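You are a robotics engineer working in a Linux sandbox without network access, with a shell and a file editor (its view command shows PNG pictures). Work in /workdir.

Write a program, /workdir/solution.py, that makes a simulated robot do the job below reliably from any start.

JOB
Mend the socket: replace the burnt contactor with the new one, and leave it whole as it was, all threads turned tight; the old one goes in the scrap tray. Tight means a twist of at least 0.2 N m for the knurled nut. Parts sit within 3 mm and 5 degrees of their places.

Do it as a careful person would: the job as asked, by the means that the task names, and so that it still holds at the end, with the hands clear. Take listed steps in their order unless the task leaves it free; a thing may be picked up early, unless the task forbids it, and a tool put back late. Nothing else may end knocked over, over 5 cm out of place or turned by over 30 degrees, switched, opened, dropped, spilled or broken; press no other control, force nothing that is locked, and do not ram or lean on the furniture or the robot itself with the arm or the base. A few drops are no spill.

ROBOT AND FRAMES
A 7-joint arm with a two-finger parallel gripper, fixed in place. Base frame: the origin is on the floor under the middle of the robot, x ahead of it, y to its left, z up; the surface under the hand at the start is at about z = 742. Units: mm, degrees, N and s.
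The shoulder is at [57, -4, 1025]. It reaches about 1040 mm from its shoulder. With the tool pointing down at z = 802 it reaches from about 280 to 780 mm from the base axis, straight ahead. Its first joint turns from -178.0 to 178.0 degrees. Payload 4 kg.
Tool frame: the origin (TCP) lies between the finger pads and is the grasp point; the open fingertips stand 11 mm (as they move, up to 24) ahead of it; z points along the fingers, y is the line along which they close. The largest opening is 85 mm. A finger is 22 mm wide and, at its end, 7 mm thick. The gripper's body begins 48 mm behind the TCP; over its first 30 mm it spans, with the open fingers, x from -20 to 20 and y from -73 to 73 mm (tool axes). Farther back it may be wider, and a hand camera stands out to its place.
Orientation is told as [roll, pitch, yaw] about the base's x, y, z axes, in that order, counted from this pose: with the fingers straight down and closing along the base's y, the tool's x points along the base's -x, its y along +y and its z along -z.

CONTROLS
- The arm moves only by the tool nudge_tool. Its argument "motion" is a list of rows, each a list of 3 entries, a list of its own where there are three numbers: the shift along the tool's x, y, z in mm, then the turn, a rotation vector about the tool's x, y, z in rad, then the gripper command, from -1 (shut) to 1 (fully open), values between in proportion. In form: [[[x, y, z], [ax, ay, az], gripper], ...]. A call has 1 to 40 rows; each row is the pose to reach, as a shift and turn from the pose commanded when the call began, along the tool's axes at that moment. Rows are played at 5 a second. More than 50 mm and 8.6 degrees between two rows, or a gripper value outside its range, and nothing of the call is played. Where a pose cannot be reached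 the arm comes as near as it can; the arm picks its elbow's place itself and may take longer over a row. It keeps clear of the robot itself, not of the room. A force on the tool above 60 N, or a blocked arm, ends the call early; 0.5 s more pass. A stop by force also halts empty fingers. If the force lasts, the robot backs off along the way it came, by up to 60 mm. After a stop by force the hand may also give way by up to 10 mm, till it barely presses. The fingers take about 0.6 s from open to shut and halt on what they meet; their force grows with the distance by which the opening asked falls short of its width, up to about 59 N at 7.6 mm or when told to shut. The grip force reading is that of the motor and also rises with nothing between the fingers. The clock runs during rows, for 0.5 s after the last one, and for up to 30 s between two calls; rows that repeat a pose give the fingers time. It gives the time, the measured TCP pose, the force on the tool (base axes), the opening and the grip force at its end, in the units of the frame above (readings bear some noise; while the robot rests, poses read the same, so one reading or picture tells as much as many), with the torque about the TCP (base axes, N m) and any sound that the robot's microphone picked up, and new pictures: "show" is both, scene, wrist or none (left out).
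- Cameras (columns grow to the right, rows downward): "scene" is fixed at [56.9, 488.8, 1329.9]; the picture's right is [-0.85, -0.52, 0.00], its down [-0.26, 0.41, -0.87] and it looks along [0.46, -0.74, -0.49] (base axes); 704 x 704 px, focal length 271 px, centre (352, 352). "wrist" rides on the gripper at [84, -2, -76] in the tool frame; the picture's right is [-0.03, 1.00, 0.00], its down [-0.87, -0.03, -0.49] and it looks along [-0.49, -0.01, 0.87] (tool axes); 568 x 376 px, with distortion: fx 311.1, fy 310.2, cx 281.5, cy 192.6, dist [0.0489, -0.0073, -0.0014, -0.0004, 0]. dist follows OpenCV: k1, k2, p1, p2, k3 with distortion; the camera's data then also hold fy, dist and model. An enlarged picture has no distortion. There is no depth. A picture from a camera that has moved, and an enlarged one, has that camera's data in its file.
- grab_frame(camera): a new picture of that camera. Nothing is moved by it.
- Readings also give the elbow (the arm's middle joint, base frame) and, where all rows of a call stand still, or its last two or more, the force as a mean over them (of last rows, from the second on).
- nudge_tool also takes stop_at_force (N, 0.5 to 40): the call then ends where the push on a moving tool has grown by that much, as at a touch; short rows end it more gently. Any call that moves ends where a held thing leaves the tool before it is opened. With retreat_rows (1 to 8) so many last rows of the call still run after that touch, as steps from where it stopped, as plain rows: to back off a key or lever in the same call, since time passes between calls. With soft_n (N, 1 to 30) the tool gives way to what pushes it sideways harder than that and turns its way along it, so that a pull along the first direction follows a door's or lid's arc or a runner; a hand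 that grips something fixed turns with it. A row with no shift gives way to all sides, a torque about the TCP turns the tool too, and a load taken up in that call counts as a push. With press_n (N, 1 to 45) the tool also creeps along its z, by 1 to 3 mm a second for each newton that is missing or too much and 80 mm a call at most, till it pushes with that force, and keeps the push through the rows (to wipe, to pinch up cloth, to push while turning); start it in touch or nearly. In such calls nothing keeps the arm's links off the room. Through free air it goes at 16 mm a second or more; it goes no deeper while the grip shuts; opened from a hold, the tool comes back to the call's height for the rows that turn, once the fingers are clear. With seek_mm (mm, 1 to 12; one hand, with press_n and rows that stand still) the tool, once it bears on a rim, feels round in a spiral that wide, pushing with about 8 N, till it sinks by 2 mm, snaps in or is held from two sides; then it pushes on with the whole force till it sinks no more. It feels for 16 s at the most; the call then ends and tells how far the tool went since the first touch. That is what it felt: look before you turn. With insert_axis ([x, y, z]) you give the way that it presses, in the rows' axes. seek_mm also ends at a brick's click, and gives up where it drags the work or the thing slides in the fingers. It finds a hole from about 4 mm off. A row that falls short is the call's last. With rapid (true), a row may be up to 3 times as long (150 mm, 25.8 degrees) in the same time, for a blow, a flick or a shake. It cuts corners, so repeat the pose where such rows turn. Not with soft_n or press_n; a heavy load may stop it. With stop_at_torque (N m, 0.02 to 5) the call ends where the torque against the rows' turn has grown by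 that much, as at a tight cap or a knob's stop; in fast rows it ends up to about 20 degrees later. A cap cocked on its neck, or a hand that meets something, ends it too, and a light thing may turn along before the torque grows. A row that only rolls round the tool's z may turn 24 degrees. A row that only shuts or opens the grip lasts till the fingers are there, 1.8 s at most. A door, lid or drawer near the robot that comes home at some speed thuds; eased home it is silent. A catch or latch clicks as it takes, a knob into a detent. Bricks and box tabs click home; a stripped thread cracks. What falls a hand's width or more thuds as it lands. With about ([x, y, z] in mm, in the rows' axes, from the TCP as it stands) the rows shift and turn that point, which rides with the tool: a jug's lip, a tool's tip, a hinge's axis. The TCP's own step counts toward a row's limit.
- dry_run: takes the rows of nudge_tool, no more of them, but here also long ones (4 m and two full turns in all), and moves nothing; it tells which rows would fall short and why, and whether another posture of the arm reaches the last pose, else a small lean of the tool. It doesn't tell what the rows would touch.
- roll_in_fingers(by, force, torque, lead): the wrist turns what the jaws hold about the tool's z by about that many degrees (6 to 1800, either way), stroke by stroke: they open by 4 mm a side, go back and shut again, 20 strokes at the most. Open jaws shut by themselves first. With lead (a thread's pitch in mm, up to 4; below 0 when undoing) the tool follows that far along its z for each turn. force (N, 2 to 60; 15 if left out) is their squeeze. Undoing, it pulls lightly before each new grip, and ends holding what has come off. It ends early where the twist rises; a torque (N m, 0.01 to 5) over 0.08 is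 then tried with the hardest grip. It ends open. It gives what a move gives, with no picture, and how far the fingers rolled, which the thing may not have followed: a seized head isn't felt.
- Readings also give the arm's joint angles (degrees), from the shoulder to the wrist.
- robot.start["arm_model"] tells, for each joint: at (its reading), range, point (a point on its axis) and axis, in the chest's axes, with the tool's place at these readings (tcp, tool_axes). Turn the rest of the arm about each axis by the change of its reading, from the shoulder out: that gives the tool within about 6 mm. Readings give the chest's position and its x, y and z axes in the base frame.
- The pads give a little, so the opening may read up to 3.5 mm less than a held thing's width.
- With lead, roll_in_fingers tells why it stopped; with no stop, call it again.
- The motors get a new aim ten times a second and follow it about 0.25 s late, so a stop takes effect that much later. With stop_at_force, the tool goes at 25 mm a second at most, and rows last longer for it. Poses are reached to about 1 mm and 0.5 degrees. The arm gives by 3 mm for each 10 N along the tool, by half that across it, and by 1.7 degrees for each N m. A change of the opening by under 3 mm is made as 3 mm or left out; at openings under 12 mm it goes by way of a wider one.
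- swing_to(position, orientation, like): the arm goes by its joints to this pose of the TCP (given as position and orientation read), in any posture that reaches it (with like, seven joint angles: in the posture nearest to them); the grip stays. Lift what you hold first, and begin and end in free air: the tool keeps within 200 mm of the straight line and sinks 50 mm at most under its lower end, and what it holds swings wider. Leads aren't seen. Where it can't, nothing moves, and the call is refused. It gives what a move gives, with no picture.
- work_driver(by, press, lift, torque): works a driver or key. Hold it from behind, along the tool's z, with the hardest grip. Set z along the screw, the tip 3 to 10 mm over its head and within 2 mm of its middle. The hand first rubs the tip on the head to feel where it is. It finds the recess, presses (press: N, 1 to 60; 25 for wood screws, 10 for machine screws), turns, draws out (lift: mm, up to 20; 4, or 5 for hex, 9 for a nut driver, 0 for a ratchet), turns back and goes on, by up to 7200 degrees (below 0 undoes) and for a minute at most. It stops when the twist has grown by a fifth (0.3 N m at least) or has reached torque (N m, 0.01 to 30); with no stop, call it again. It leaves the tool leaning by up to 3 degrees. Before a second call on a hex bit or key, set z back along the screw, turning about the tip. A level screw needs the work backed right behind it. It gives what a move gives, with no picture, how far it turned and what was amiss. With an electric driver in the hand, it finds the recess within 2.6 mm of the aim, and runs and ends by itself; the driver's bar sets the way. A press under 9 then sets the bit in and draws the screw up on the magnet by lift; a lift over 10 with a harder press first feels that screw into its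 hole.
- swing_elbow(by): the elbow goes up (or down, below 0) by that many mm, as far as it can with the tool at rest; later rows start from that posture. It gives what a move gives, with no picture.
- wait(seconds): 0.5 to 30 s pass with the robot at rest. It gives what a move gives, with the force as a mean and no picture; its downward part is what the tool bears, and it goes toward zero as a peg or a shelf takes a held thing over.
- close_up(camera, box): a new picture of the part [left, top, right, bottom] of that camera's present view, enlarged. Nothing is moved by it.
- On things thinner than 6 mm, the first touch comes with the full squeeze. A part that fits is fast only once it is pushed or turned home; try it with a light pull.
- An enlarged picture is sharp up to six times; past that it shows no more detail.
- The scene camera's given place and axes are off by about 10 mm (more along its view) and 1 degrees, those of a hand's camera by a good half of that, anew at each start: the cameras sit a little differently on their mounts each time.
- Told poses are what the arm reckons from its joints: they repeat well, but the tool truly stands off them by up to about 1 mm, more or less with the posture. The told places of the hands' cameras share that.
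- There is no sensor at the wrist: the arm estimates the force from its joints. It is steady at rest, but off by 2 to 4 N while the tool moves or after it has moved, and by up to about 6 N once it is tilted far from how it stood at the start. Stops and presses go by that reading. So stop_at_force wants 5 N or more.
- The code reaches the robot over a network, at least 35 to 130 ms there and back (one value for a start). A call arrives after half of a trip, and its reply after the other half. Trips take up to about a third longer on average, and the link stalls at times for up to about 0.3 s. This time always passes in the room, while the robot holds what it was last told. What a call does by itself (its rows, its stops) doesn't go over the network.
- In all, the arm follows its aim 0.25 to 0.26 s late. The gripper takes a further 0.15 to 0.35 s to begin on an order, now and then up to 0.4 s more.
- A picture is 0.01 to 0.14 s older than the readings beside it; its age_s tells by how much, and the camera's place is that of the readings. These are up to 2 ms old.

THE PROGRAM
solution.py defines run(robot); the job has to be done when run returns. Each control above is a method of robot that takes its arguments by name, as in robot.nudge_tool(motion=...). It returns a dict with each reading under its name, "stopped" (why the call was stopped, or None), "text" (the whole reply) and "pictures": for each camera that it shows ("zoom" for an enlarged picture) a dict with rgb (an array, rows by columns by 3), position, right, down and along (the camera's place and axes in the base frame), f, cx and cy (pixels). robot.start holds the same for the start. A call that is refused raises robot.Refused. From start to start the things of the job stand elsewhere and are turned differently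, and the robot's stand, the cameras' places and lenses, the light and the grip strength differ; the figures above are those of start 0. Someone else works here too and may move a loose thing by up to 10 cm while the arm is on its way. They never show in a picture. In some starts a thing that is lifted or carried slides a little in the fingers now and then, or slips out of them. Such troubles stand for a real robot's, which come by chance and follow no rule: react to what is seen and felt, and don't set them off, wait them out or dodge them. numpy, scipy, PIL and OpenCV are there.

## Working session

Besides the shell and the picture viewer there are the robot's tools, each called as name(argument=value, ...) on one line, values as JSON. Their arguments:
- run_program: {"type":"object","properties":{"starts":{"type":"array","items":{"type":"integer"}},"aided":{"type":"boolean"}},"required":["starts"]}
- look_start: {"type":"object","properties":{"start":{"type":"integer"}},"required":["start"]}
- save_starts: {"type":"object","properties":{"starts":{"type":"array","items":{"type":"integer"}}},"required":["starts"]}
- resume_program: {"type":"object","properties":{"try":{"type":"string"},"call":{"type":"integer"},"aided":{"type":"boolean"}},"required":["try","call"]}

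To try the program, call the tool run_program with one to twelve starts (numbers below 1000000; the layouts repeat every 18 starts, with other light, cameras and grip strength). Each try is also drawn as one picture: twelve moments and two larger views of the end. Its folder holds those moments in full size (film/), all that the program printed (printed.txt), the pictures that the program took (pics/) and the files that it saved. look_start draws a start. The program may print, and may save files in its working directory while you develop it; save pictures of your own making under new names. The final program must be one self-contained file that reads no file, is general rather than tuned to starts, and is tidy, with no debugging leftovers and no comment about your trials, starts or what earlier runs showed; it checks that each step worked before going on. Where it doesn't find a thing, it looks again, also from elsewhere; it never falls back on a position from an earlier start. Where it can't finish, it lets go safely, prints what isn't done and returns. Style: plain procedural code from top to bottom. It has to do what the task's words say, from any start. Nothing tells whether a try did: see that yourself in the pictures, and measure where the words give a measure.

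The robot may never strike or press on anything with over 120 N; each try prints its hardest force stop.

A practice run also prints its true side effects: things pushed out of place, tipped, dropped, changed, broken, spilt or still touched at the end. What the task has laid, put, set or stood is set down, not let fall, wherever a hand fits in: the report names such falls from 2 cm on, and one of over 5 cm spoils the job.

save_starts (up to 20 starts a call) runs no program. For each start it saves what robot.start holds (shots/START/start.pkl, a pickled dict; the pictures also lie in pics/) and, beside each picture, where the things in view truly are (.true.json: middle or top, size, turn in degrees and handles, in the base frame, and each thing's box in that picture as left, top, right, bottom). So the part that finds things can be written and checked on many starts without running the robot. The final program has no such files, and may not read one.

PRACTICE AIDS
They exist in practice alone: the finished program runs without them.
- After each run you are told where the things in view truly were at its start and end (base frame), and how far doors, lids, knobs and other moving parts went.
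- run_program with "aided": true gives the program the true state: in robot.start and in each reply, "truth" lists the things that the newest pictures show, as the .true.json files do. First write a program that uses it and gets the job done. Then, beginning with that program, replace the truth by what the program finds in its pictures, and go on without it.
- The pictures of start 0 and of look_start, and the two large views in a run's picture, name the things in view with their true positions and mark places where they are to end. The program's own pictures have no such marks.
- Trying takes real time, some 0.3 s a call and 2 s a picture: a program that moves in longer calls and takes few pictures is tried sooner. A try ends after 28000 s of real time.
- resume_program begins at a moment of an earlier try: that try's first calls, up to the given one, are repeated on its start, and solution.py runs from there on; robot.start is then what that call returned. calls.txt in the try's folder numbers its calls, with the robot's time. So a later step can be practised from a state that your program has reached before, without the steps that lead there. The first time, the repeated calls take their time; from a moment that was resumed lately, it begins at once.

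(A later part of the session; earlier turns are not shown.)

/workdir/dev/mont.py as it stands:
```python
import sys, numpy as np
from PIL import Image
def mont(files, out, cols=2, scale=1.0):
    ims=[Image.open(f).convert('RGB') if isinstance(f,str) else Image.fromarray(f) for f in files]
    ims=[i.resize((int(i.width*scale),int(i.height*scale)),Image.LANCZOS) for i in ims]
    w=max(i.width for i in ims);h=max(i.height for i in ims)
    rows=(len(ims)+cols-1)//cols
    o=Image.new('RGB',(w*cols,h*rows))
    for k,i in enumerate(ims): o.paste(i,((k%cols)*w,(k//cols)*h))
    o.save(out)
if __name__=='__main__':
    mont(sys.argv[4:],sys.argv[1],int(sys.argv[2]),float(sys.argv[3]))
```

```bash
cd /workdir; python3 dev/mont.py pics/m.png 4 0.7 runs/008_*/k002_survey.png;  python3 dev/mont.py pics/m2.png 4 0.7 runs/008_*/k011_new.png; python3 dev/mont.py pics/m3.png 4 0.7 runs/008_start{1,4,17}/k00[4567]*.png; ls -d runs/008*
```

```text
runs/008_start0
runs/008_start1
runs/008_start11
runs/008_start13
runs/008_start14
runs/008_start16
runs/008_start17
runs/008_start3
runs/008_start4
runs/008_start7
runs/008_start8
runs/008_start9
```

View /workdir/pics/m.png

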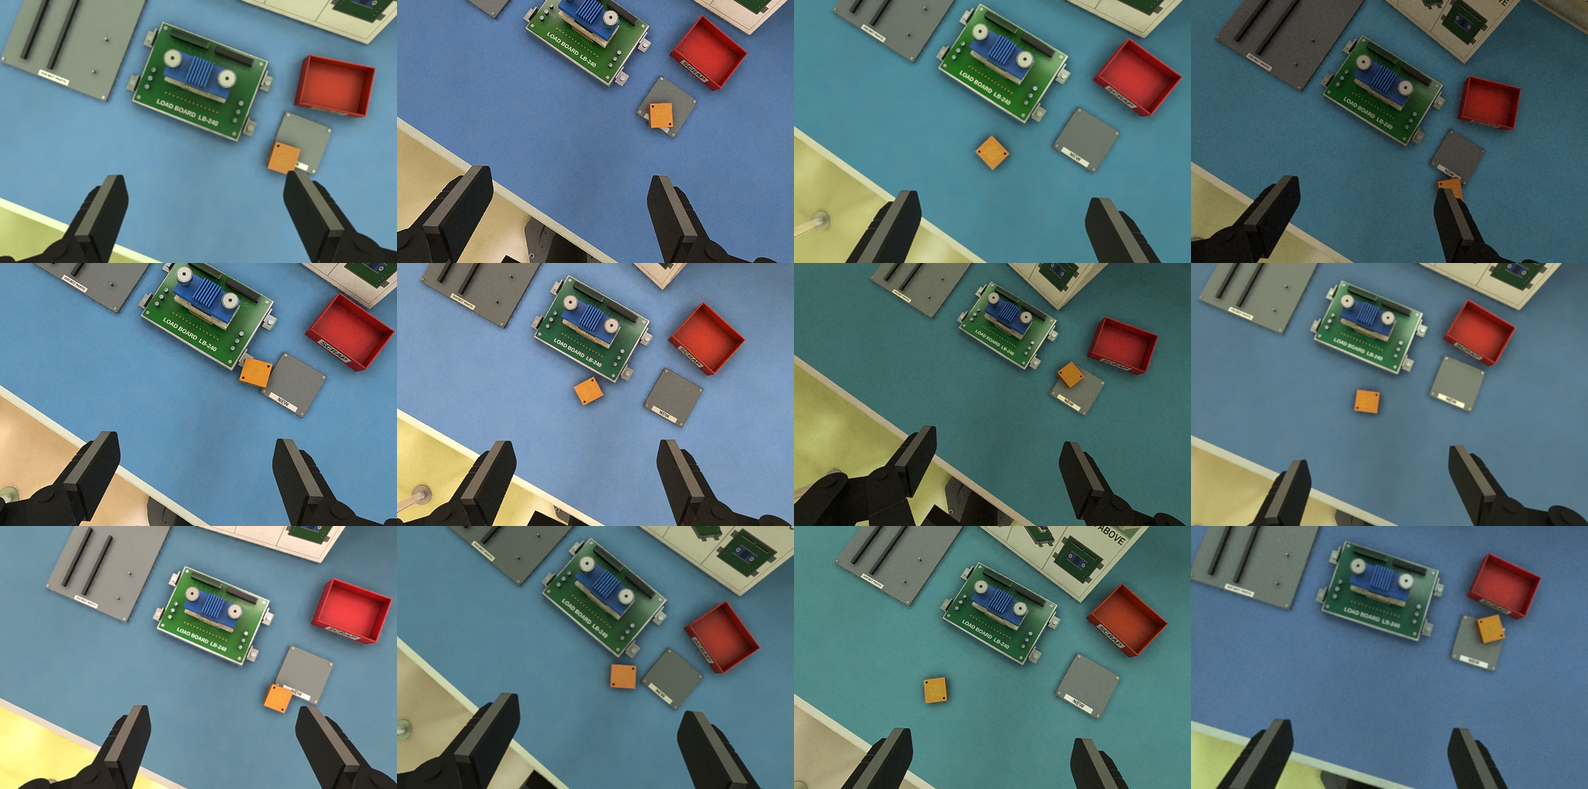

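View /workdir/pics/m2.png

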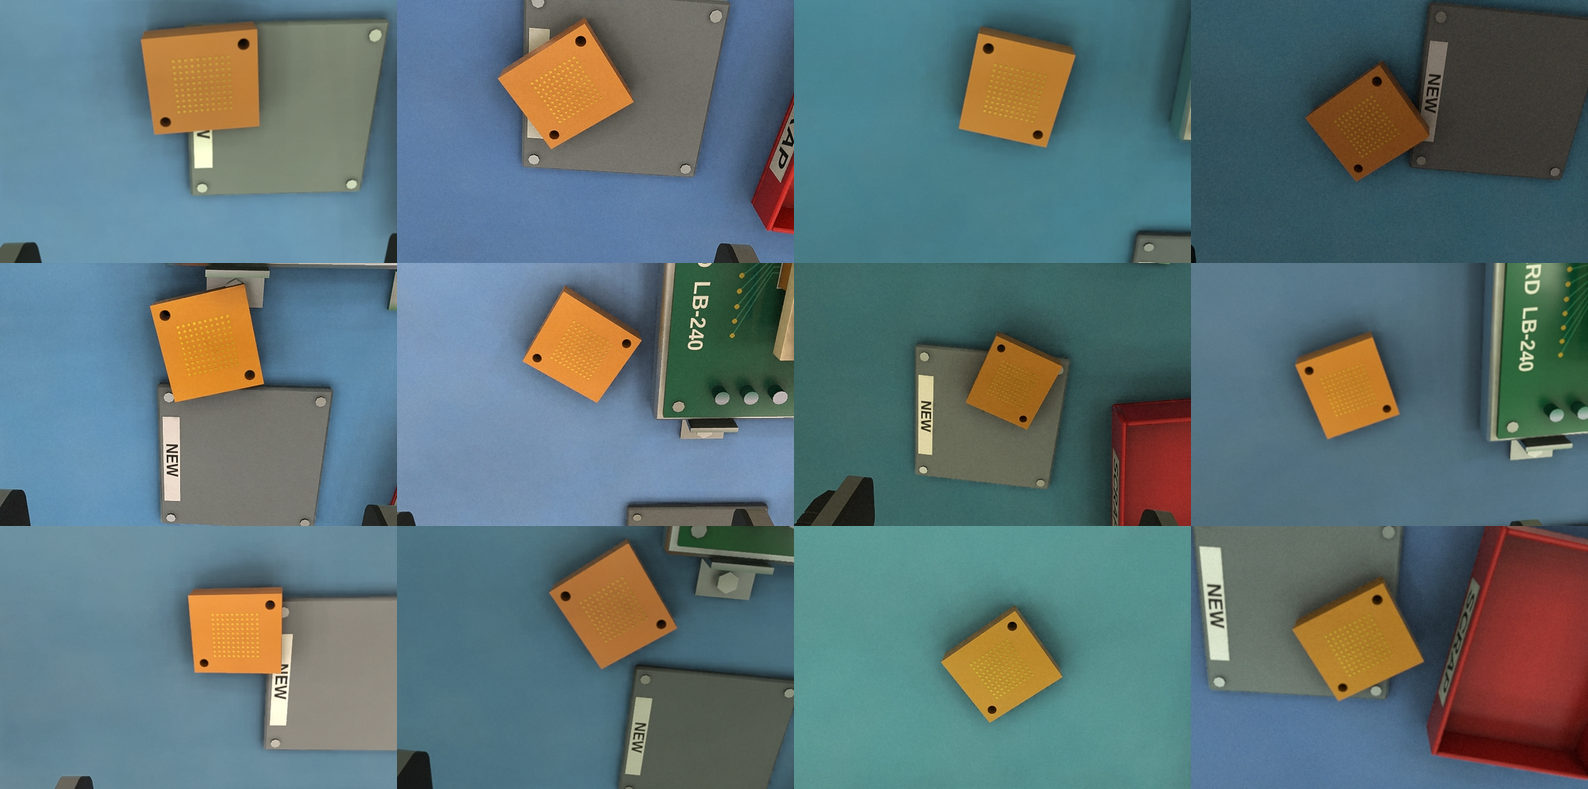

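View /workdir/pics/m3.png

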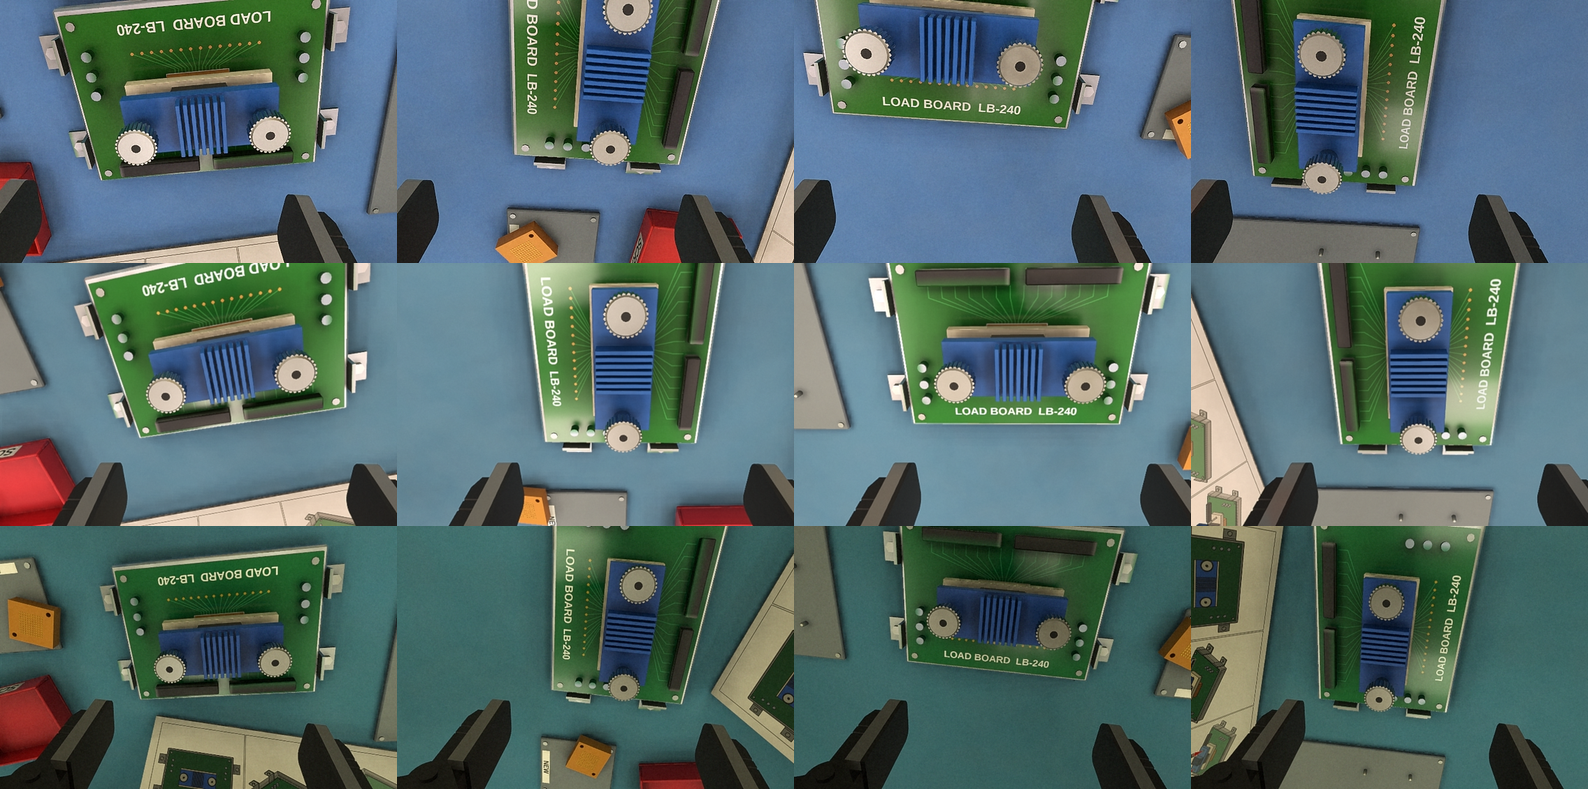

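```bash
cd /workdir && cat > dev/v0.py <<'EOF'
import numpy as np, cv2, pickle, glob
from scipy.spatial.transform import Rotation as Rot
from scipy.optimize import least_squares
R0 = np.diag([-1.0, 1.0, -1.0])
def rot(o): return Rot.from_euler('xyz', o, degrees=True).as_matrix() @ R0
def load(f):
    z = pickle.load(open(f, 'rb'))
    z['A'] = np.column_stack([z['right'], z['down'], z['along']]); z['img'] = z['rgb'].astype(np.float32)
    return z
def cam(z, e): return z['position'] + z['A'] @ e[:3], z['A'] @ Rot.from_rotvec(np.radians(e[3:6])).as_matrix()
def proj(z, e, P):
    c, A = cam(z, e); d = (P - c) @ A
    f = z['f'] * (1 + (e[6] if len(e) > 6 else 0) / 100)
    return d[..., :2] / d[..., 2:] * f + [z['cx'], z['cy']]
def ray(z, e, uv, h):
    c, A = cam(z, e); d = A @ [(uv[0] - z['cx']) / z['f'], (uv[1] - z['cy']) / z['f'], 1]
    return c + d * (h - c[2]) / d[2]
def Rz(a): return Rot.from_euler('z', a, degrees=True).as_matrix()
def rect(z, e, P, hx, hy, res, R=np.eye(3)):
    X, Y = np.meshgrid(np.arange(-hx, hx + 1e-6, res), np.arange(-hy, hy + 1e-6, res))
    G = P + X[..., None] * R[:, 0] + Y[..., None] * R[:, 1]
    uv = proj(z, e, G).astype(np.float32)
    return cv2.remap(z['img'], uv[..., 0], uv[..., 1], cv2.INTER_CUBIC, borderMode=cv2.BORDER_REPLICATE), G
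def spot(z, e, P, r, ro, span, sign):
    res = r / 10
    im, G = rect(z, e, P, span + ro, span + ro, res)
    g = im[..., 0] * sign
    n = int(ro / res); d = np.hypot(*np.mgrid[-n:n + 1, -n:n + 1]) * res
    t = cv2.GaussianBlur((d < r).astype(np.float32), (0, 0), 1.5)
    m = cv2.matchTemplate(g, t, cv2.TM_CCOEFF_NORMED)
    _, v, _, (i, j) = cv2.minMaxLoc(m[1:-1, 1:-1]); i += 1; j += 1
    sub = lambda a, b, c: 0.5 * (a - c) / (a - 2 * b + c - 1e-9)
    Q = G[j + n, i + n] + res * np.array([sub(*m[j, i - 1:i + 2]), sub(*m[j - 1:j + 2, i]), 0])
    return proj(z, e, Q), v
def tr(z, n): return [t for t in z['truth'] if t['name'] == n]
def calib(pics, ztop, nf=6, verbose=False):
    nuts = [np.array(t['centre'][:2] + [t['foot_top_z'][1]]) for t in tr(pics[0], 'knurled nut')]
    b = tr(pics[0], 'finned bridge')[0]; s = b['size'][0] / 110
    e = np.zeros(nf); X = np.array(nuts)
    for rnd in range(3):
        obs = []
        for k, z in enumerate(pics):
            for j, P in enumerate(X):
                uv = proj(z, e, P)
                if not (8 < uv[0] < 560 and 8 < uv[1] < 369): continue
                uv, v = spot(z, e, P, 3 * s, 6 * s, 16 if rnd == 0 else 3, -1) if j < 2 else spot(z, e, P, 1.1 * s, 2.4 * s, 3, 1)
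                if v > 0.75: obs.append((k, j, uv))
        def res(x):
            Y = x[nf:].reshape(-1, 3)
            r = [proj(pics[k], x[:nf], Y[j]) - uv for k, j, uv in obs]
            return np.concatenate([np.ravel(r) / 0.3, x[:nf] / np.array([6, 6, 6, .6, .6, .6, 2])[:nf], (x[nf:] - X.ravel()) / 20, [(Y[:2, 2].mean() - ztop) / 0.1]])
        o = least_squares(res, np.r_[e, X.ravel()], loss='soft_l1', f_scale=2)
        e = o.x[:nf]; X = o.x[nf:].reshape(-1, 3)
        rr = res(o.x)[:2 * len(obs)].reshape(-1, 2) * 0.3
        d = X[1] - X[0]; yaw = np.degrees(np.arctan2(d[1], d[0]))
        if np.cos(np.radians(yaw - b['yaw'])) < 0: yaw += 180
        C = X[:2].mean(0)
        if rnd == 0:
            D = np.array([[u, -41, -73.5] for u in np.linspace(-46, 46, 14)]) * s
            X = np.vstack([X, C + D @ Rz(yaw).T])
    if verbose:
        for k in range(len(pics)):
            m = [i for i, o_ in enumerate(obs) if o_[0] == k]; print('   view', k, len(m), rr[m].mean(0).round(2), rr[m].std(0).round(2))
    return e, X, C, yaw, s, rr
EOF
cat > dev/t1.py <<'EOF'
from v0 import *
np.set_printoptions(suppress=True, linewidth=200, precision=2)
for d in sorted(glob.glob('../runs/008_*')):
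    pics = [load(f) for f in sorted(glob.glob(d + '/*cal.pkl'))]
    z = pics[0]; R = rot(z['ori'])
    st = pickle.load(open(d + '/start.pkl', 'rb'))['pictures']['wrist']
    ztop = np.mean([t['foot_top_z'][1] for t in tr(pics[0], 'knurled nut')])
    e, X, C, yaw, s, rr = calib(pics, ztop, 7, verbose=d.endswith('t0'))
    L = (X - C) @ Rz(yaw)
    print(d[-7:], (R.T @ (z['position'] - z['tcp'])).round(0), R.T @ z['along'], round(st['f']), 'e', e, 'n', len(rr), 'rms %.2f' % rr.std(), 'dC', C[:2] - tr(z, 'finned bridge')[0]['centre'][:2], 'sp %.2f' % (abs(L[0, 0]) * 2 / s), L[2] / s, L[-1] / s)
EOF
cd dev && python3 t1.py
```

```text
   view 0 7 [-0.11 -0.08] [0.06 0.06]
   view 1 13 [-0.03 -0.01] [0.06 0.05]
   view 2 2 [-0.03 -0.41] [0.24 0.01]
   view 3 14 [0.04 0.08] [0.05 0.09]
   view 4 8 [-0.02  0.  ] [0.04 0.1 ]
   view 5 15 [0.09 0.03] [0.05 0.09]
_start0 [ 86.  -3. -76.] [-0.49 -0.02  0.87] 311 e [ 0.97  4.86  0.37 -0.03  0.07 -0.35 -0.5 ] n 59 rms 0.11 dC [0.44 0.08] sp 86.09 [-42.38 -42.18 -74.12] [ 45.98 -41.01 -73.5 ]
_start1 [ 86.   2. -79.] [-0.45  0.06  0.89] 298 e [ 1.09  5.4   6.23  0.21  0.08  0.22 -0.64] n 83 rms 1.01 dC [-0.23 -0.62] sp 85.95 [-42.41 -42.15 -73.65] [ 49.32 -42.11 -72.46]
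start11 [ 82.   1. -75.] [-0.47 -0.06  0.88] 293 e [-1.86 -8.12 10.31 -0.04 -0.01 -0.23 -0.38] n 72 rms 0.63 dC [ 0.22 -0.25] sp 86.07 [-42.27 -41.89 -73.72] [ 42.93 -41.89 -74.28]
start13 [ 78.  -2. -73.] [-0.43  0.05  0.9 ] 272 e [  7.16   2.42 -11.34   0.48  -0.01   0.5    0.53] n 77 rms 0.15 dC [-0.28  0.  ] sp 85.21 [-49.66 -41.94 -74.16] [ 48.16 -41.39 -71.91]
start14 [ 78.   4. -77.] [-0.43 -0.04  0.9 ] 314 e [ 0.22  1.85 -9.28  0.19 -0.04  0.09 -0.19] n 62 rms 0.12 dC [-0.41 -0.15] sp 85.79 [-46.09 -40.87 -73.5 ] [ 45.91 -41.07 -73.5 ]
start16 [ 78.   2. -77.] [-0.5   0.    0.86] 285 e [ 3.18 -7.04 -0.93 -0.17 -0.03  0.55 -0.89] n 71 rms 0.18 dC [-1.28  0.41] sp 86.19 [-42.53 -42.51 -73.86] [ 50.18 -42.53 -73.76]
start17 [ 81.  -3. -78.] [-0.42 -0.04  0.91] 249 e [ -1.77   4.94 -10.48   0.59   0.5    0.04   0.96] n 91 rms 0.24 dC [ 1.04 -0.24] sp 85.88 [-49.74 -42.03 -74.12] [ 42.35 -41.91 -73.6 ]
_start3 [ 86.  -2. -78.] [-0.39  0.02  0.92] 293 e [  4.08  -0.22 -10.61   0.39   0.21   0.79   0.03] n 74 rms 0.11 dC [-0.   -0.45] sp 85.57 [-42.18 -41.85 -73.51] [ 46.04 -40.93 -73.5 ]
_start4 [ 79.  -6. -74.] [-0.43 -0.03  0.9 ] 280 e [-0.91 -1.01 -3.63 -0.95 -0.5  -0.34 -0.07] n 77 rms 0.17 dC [1.27 0.31] sp 85.66 [-44.3  -40.02 -63.35] [ 49.74 -41.91 -74.28]
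_start7 [ 78.  -3. -76.] [-0.46 -0.    0.89] 283 e [-2.05  0.14  7.53  0.56  0.08 -0.22  0.71] n 66 rms 0.07 dC [ 1.06 -0.61] sp 85.85 [-46.07 -40.91 -73.5 ] [ 45.93 -41.07 -73.5 ]
_start8 [ 84.   1. -76.] [-0.38 -0.04  0.92] 306 e [ 0.27  0.17 -3.02  1.05  0.54 -0.26  1.08] n 82 rms 0.13 dC [ 0.14 -0.6 ] sp 84.85 [-49.36 -41.69 -73.37] [ 41.97 -41.6  -73.11]
_start9 [ 84.  -4. -74.] [-0.43  0.03  0.9 ] 301 e [ 3.57 -4.9  -4.23 -0.05  0.57 -0.21  0.69] n 81 rms 0.34 dC [-0.9  -0.05] sp 85.93 [-44.39 -40.31 -65.33] [ 50.11 -42.03 -75.1 ]
```

```bash
cd /workdir/dev && sed -i 's/D = np.array(\[\[u, -41, -73.5\] for u in np.linspace(-46, 46, 14)\]) \* s/s = np.linalg.norm(d[:2]) \/ 86; D = np.array([[u, -42, -73.8] for u in np.linspace(-50, 50, 14)]) * s/' v0.py && cat > t1.py <<'EOF'
from v0 import *
np.set_printoptions(suppress=True, linewidth=200, precision=2)
for d in sorted(glob.glob('../runs/008_*')):
    pics = [load(f) for f in sorted(glob.glob(d + '/*cal.pkl'))]
    z = pics[0]; R = rot(z['ori'])
    t = load(d + '/k010_touch.pkl')
    ztop = np.mean([t['foot_top_z'][1] for t in tr(pics[0], 'knurled nut')])
    for nf in (6, 7):
        e, X, C, yaw, s, rr = calib(pics, ztop, nf, verbose=d.endswith('t1') and nf==7)
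        L = (X - C) @ Rz(yaw); zb = np.median(X[2:, 2])
        print(d[-7:], 'e', e, 'n', len(rr), 'rms %.3f' % rr.std(), 'dC', C[:2] - tr(z, 'finned bridge')[0]['centre'][:2], 's %.3f' % s, L[3] / s, L[-2] / s, 'nut', (X[:2, 2] - zb) / s, 'fin %.2f' % ((t['tcp'][2] - 23.8 - zb) / s), [(q['yaw'] - yaw) % 360 // 1 for q in tr(z, 'knurled nut')] if nf == 7 else '')
EOF
python3 t1.py | sed 's/np.float64//g'
```

```text
_start0 e [ 0.94  5.1  -0.69  0.03  0.08 -0.35] n 63 rms 0.110 dC [0.44 0.08] s 1.067 [-42.25 -42.07 -74.03] [ 42.26 -41.96 -73.55] nut [73.18 74.66] fin 58.27 
_start0 e [ 0.97  4.89  0.29 -0.02  0.07 -0.35 -0.46] n 63 rms 0.104 dC [0.44 0.08] s 1.066 [-42.28 -42.09 -73.97] [ 42.29 -42.03 -73.49] nut [73.21 74.67] fin 58.27 [(0.0), (141.0)]
_start1 e [1.17 5.76 5.09 0.31 0.05 0.25] n 84 rms 0.182 dC [-0.24 -0.64] s 0.991 [-42.37 -42.15 -73.85] [ 42.25 -42.16 -74.08] nut [73.24 74.63] fin 58.39 
   view 0 16 [ 0.1  -0.33] [0.05 0.08]
   view 1 13 [0.04 0.31] [0.06 0.06]
   view 2 16 [-0.16 -0.1 ] [0.1  0.12]
   view 3 16 [-0.06  0.05] [0.05 0.1 ]
   view 4 7 [0.04 0.1 ] [0.05 0.15]
   view 5 16 [0.06 0.08] [0.08 0.1 ]
_start1 e [ 1.11  5.48  6.25  0.23  0.07  0.24 -0.58] n 84 rms 0.176 dC [-0.25 -0.64] s 0.990 [-42.4  -42.14 -73.68] [ 42.26 -42.17 -73.96] nut [73.15 74.48] fin 58.27 [(0.0), (162.0)]
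start11 e [-1.88 -7.91  9.54  0.03 -0.01 -0.21] n 77 rms 0.511 dC [ 0.22 -0.25] s 1.037 [-42.23 -41.87 -73.81] [ 42.52 -41.86 -73.65] nut [74.23 72.81] fin 57.90 
start11 e [-1.81 -8.04 10.48 -0.01 -0.02 -0.21 -0.45] n 77 rms 0.513 dC [ 0.21 -0.25] s 1.038 [-42.18 -41.82 -73.63] [ 42.46 -41.82 -73.47] nut [74.08 72.66] fin 57.77 [(225.0), (359.0)]
start13 e [  7.14   2.24 -10.13   0.43  -0.01   0.51] n 81 rms 0.156 dC [-0.29  0.  ] s 1.080 [-42.16 -42.   -74.16] [ 42.17 -41.97 -74.26] nut [73.63 74.83] fin 58.95 
start13 e [  7.18   2.46 -11.43   0.49  -0.02   0.5    0.57] n 81 rms 0.147 dC [-0.28  0.  ] s 1.079 [-42.16 -42.02 -74.29] [ 42.18 -41.97 -74.38] nut [73.73 74.93] fin 59.05 [(81.0), (181.0)]
start14 e [ 0.2   1.93 -9.7   0.21 -0.04  0.09] n 73 rms 0.116 dC [-0.41 -0.15] s 1.065 [-42.31 -42.11 -73.23] [ 42.14 -42.09 -73.18] nut [73.2  73.18] fin 58.35 
start14 e [ 0.22  1.8  -9.02  0.17 -0.04  0.08 -0.31] n 72 rms 0.115 dC [-0.41 -0.15] s 1.064 [-42.35 -42.15 -73.22] [ 42.18 -42.14 -73.18] nut [73.22 73.19] fin 58.35 [(118.0), (106.0)]
start16 e [ 3.22 -6.61 -2.77 -0.05 -0.04  0.55] n 75 rms 0.196 dC [-1.29  0.41] s 0.973 [-42.53 -42.51 -74.02] [ 42.35 -42.48 -74.04] nut [73.96 74.03] fin 57.66 
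start16 e [ 3.21 -6.93 -1.14 -0.14 -0.04  0.56 -0.76] n 75 rms 0.189 dC [-1.28  0.41] s 0.973 [-42.53 -42.52 -73.92] [ 42.37 -42.52 -73.93] nut [73.9  73.95] fin 57.58 [(278.0), (316.0)]
start17 e [-1.6   4.56 -8.4   0.49  0.46  0.02] n 91 rms 0.243 dC [ 1.03 -0.24] s 0.943 [-42.28 -42.04 -73.8 ] [ 42.43 -42.04 -73.52] nut [73.02 74.21] fin 58.55 
start17 e [ -1.78   4.93 -10.45   0.59   0.5    0.04   0.95] n 91 rms 0.236 dC [ 1.04 -0.24] s 0.943 [-42.23 -42.06 -74.1 ] [ 42.45 -42.02 -73.78] nut [73.21 74.45] fin 58.76 [(0.0), (322.0)]
_start3 e [  4.1   -0.21 -10.53   0.39   0.2    0.79] n 79 rms 0.109 dC [-0.   -0.45] s 0.959 [-42.39 -42.06 -73.88] [ 42.31 -42.04 -73.77] nut [74.41 73.13] fin 59.27 
_start3 e [  4.1   -0.2  -10.61   0.4    0.2    0.79   0.04] n 79 rms 0.109 dC [-0.   -0.45] s 0.959 [-42.4  -42.07 -73.91] [ 42.32 -42.05 -73.79] nut [74.43 73.15] fin 59.29 [(102.0), (0.0)]
_start4 e [-0.91 -1.   -3.83 -0.94 -0.5  -0.34] n 78 rms 0.154 dC [1.28 0.31] s 0.967 [-42.61 -42.17 -74.73] [ 42.23 -42.16 -74.72] nut [74.38 75.07] fin 58.90 
_start4 e [-0.91 -1.   -3.83 -0.94 -0.5  -0.34  0.  ] n 78 rms 0.155 dC [1.27 0.31] s 0.967 [-42.61 -42.16 -74.72] [ 42.22 -42.16 -74.72] nut [74.37 75.06] fin 58.89 [(58.0), (347.0)]
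_start7 e [-1.98 -0.15  8.89  0.47  0.05 -0.22] n 74 rms 0.088 dC [ 1.06 -0.61] s 1.053 [-42.33 -41.98 -73.5 ] [ 42.22 -41.98 -73.48] nut [74.01 72.98] fin 57.63 
_start7 e [-2.05  0.14  7.47  0.56  0.07 -0.22  0.73] n 74 rms 0.070 dC [ 1.06 -0.61] s 1.053 [-42.31 -41.98 -73.67] [ 42.21 -41.94 -73.63] nut [74.1  73.09] fin 57.74 [(11.0), (359.0)]
_start8 e [ 0.4  -0.04 -0.6   0.99  0.51 -0.24] n 82 rms 0.159 dC [ 0.15 -0.59] s 0.928 [-42.18 -42.02 -73.62] [ 42.36 -41.99 -73.5 ] nut [73.5  73.58] fin 58.99 
_start8 e [ 0.27  0.16 -3.07  1.05  0.54 -0.26  1.1 ] n 82 rms 0.131 dC [ 0.14 -0.6 ] s 0.927 [-42.19 -42.07 -73.95] [ 42.38 -42.01 -73.81] nut [73.76 73.89] fin 59.27 [(0.0), (0.0)]
_start9 e [ 3.6  -5.16 -2.83 -0.13  0.57 -0.22] n 81 rms 0.321 dC [-0.89 -0.05] s 0.997 [-42.48 -42.27 -75.03] [ 42.62 -42.19 -75.46] nut [74.73 75.26] fin 57.74 
_start9 e [ 3.56 -5.05 -4.16 -0.09  0.58 -0.24  0.6 ] n 81 rms 0.318 dC [-0.9  -0.04] s 0.997 [-42.48 -42.27 -75.18] [ 42.63 -42.18 -75.58] nut [74.84 75.39] fin 57.86 [(128.0), (323.0)]
```

```bash
cd /workdir/dev && cat > t2.py <<'EOF'
from v0 import *
from mont import mont
pics = [load(f) for f in sorted(glob.glob('../runs/008_start0/*cal.pkl'))]
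e, X, C, yaw, s, rr = calib(pics, 844.2, 6)
zb = np.median(X[2:, 2]); print(zb, s, C, yaw)
out = []
def show(f, h, hx=62, hy=32, cu=0):
    z = load(f); im, G = rect(z, e, np.array([C[0], C[1], zb + h * s]) + Rz(yaw) @ [cu * s, 0, 0], hx * s, hy * s, s * hx / 372, Rz(yaw))
    im = np.clip(im, 0, 255).astype(np.uint8); k = 372 / hx
    for u in range(-150, 151, 5):
        for v in range(-100, 101, 5):
            cv2.circle(im, (int(round((u - cu + hx) * k)), int(round((v + hy) * k))), 1 if (u % 10 or v % 10) else 2, (255, 0, 0) if (u and v) else (255, 0, 255), -1 if (u % 10 or v % 10) else 1)
    out.append(im)
d = '../runs/006_start0/'
show(d + 'k016_bridge_grip.pkl', 46); show(d + 'k013_bridge_over.pkl', 58); show(d + 'k020_pusher_over.pkl', 36); show(d + 'k027_frame_over.pkl', 24)
show('../runs/007_start0/k003_new_over.pkl', 14); show('../runs/008_start0/k004_cal.pkl', 0, 124, 68)
mont(out, '../pics/m.png', 2)
EOF
python3 t2.py
```

```text
765.313239741421 1.067141343580635 [603.43662088 170.082401   844.19986585] -95.04758533011078
```

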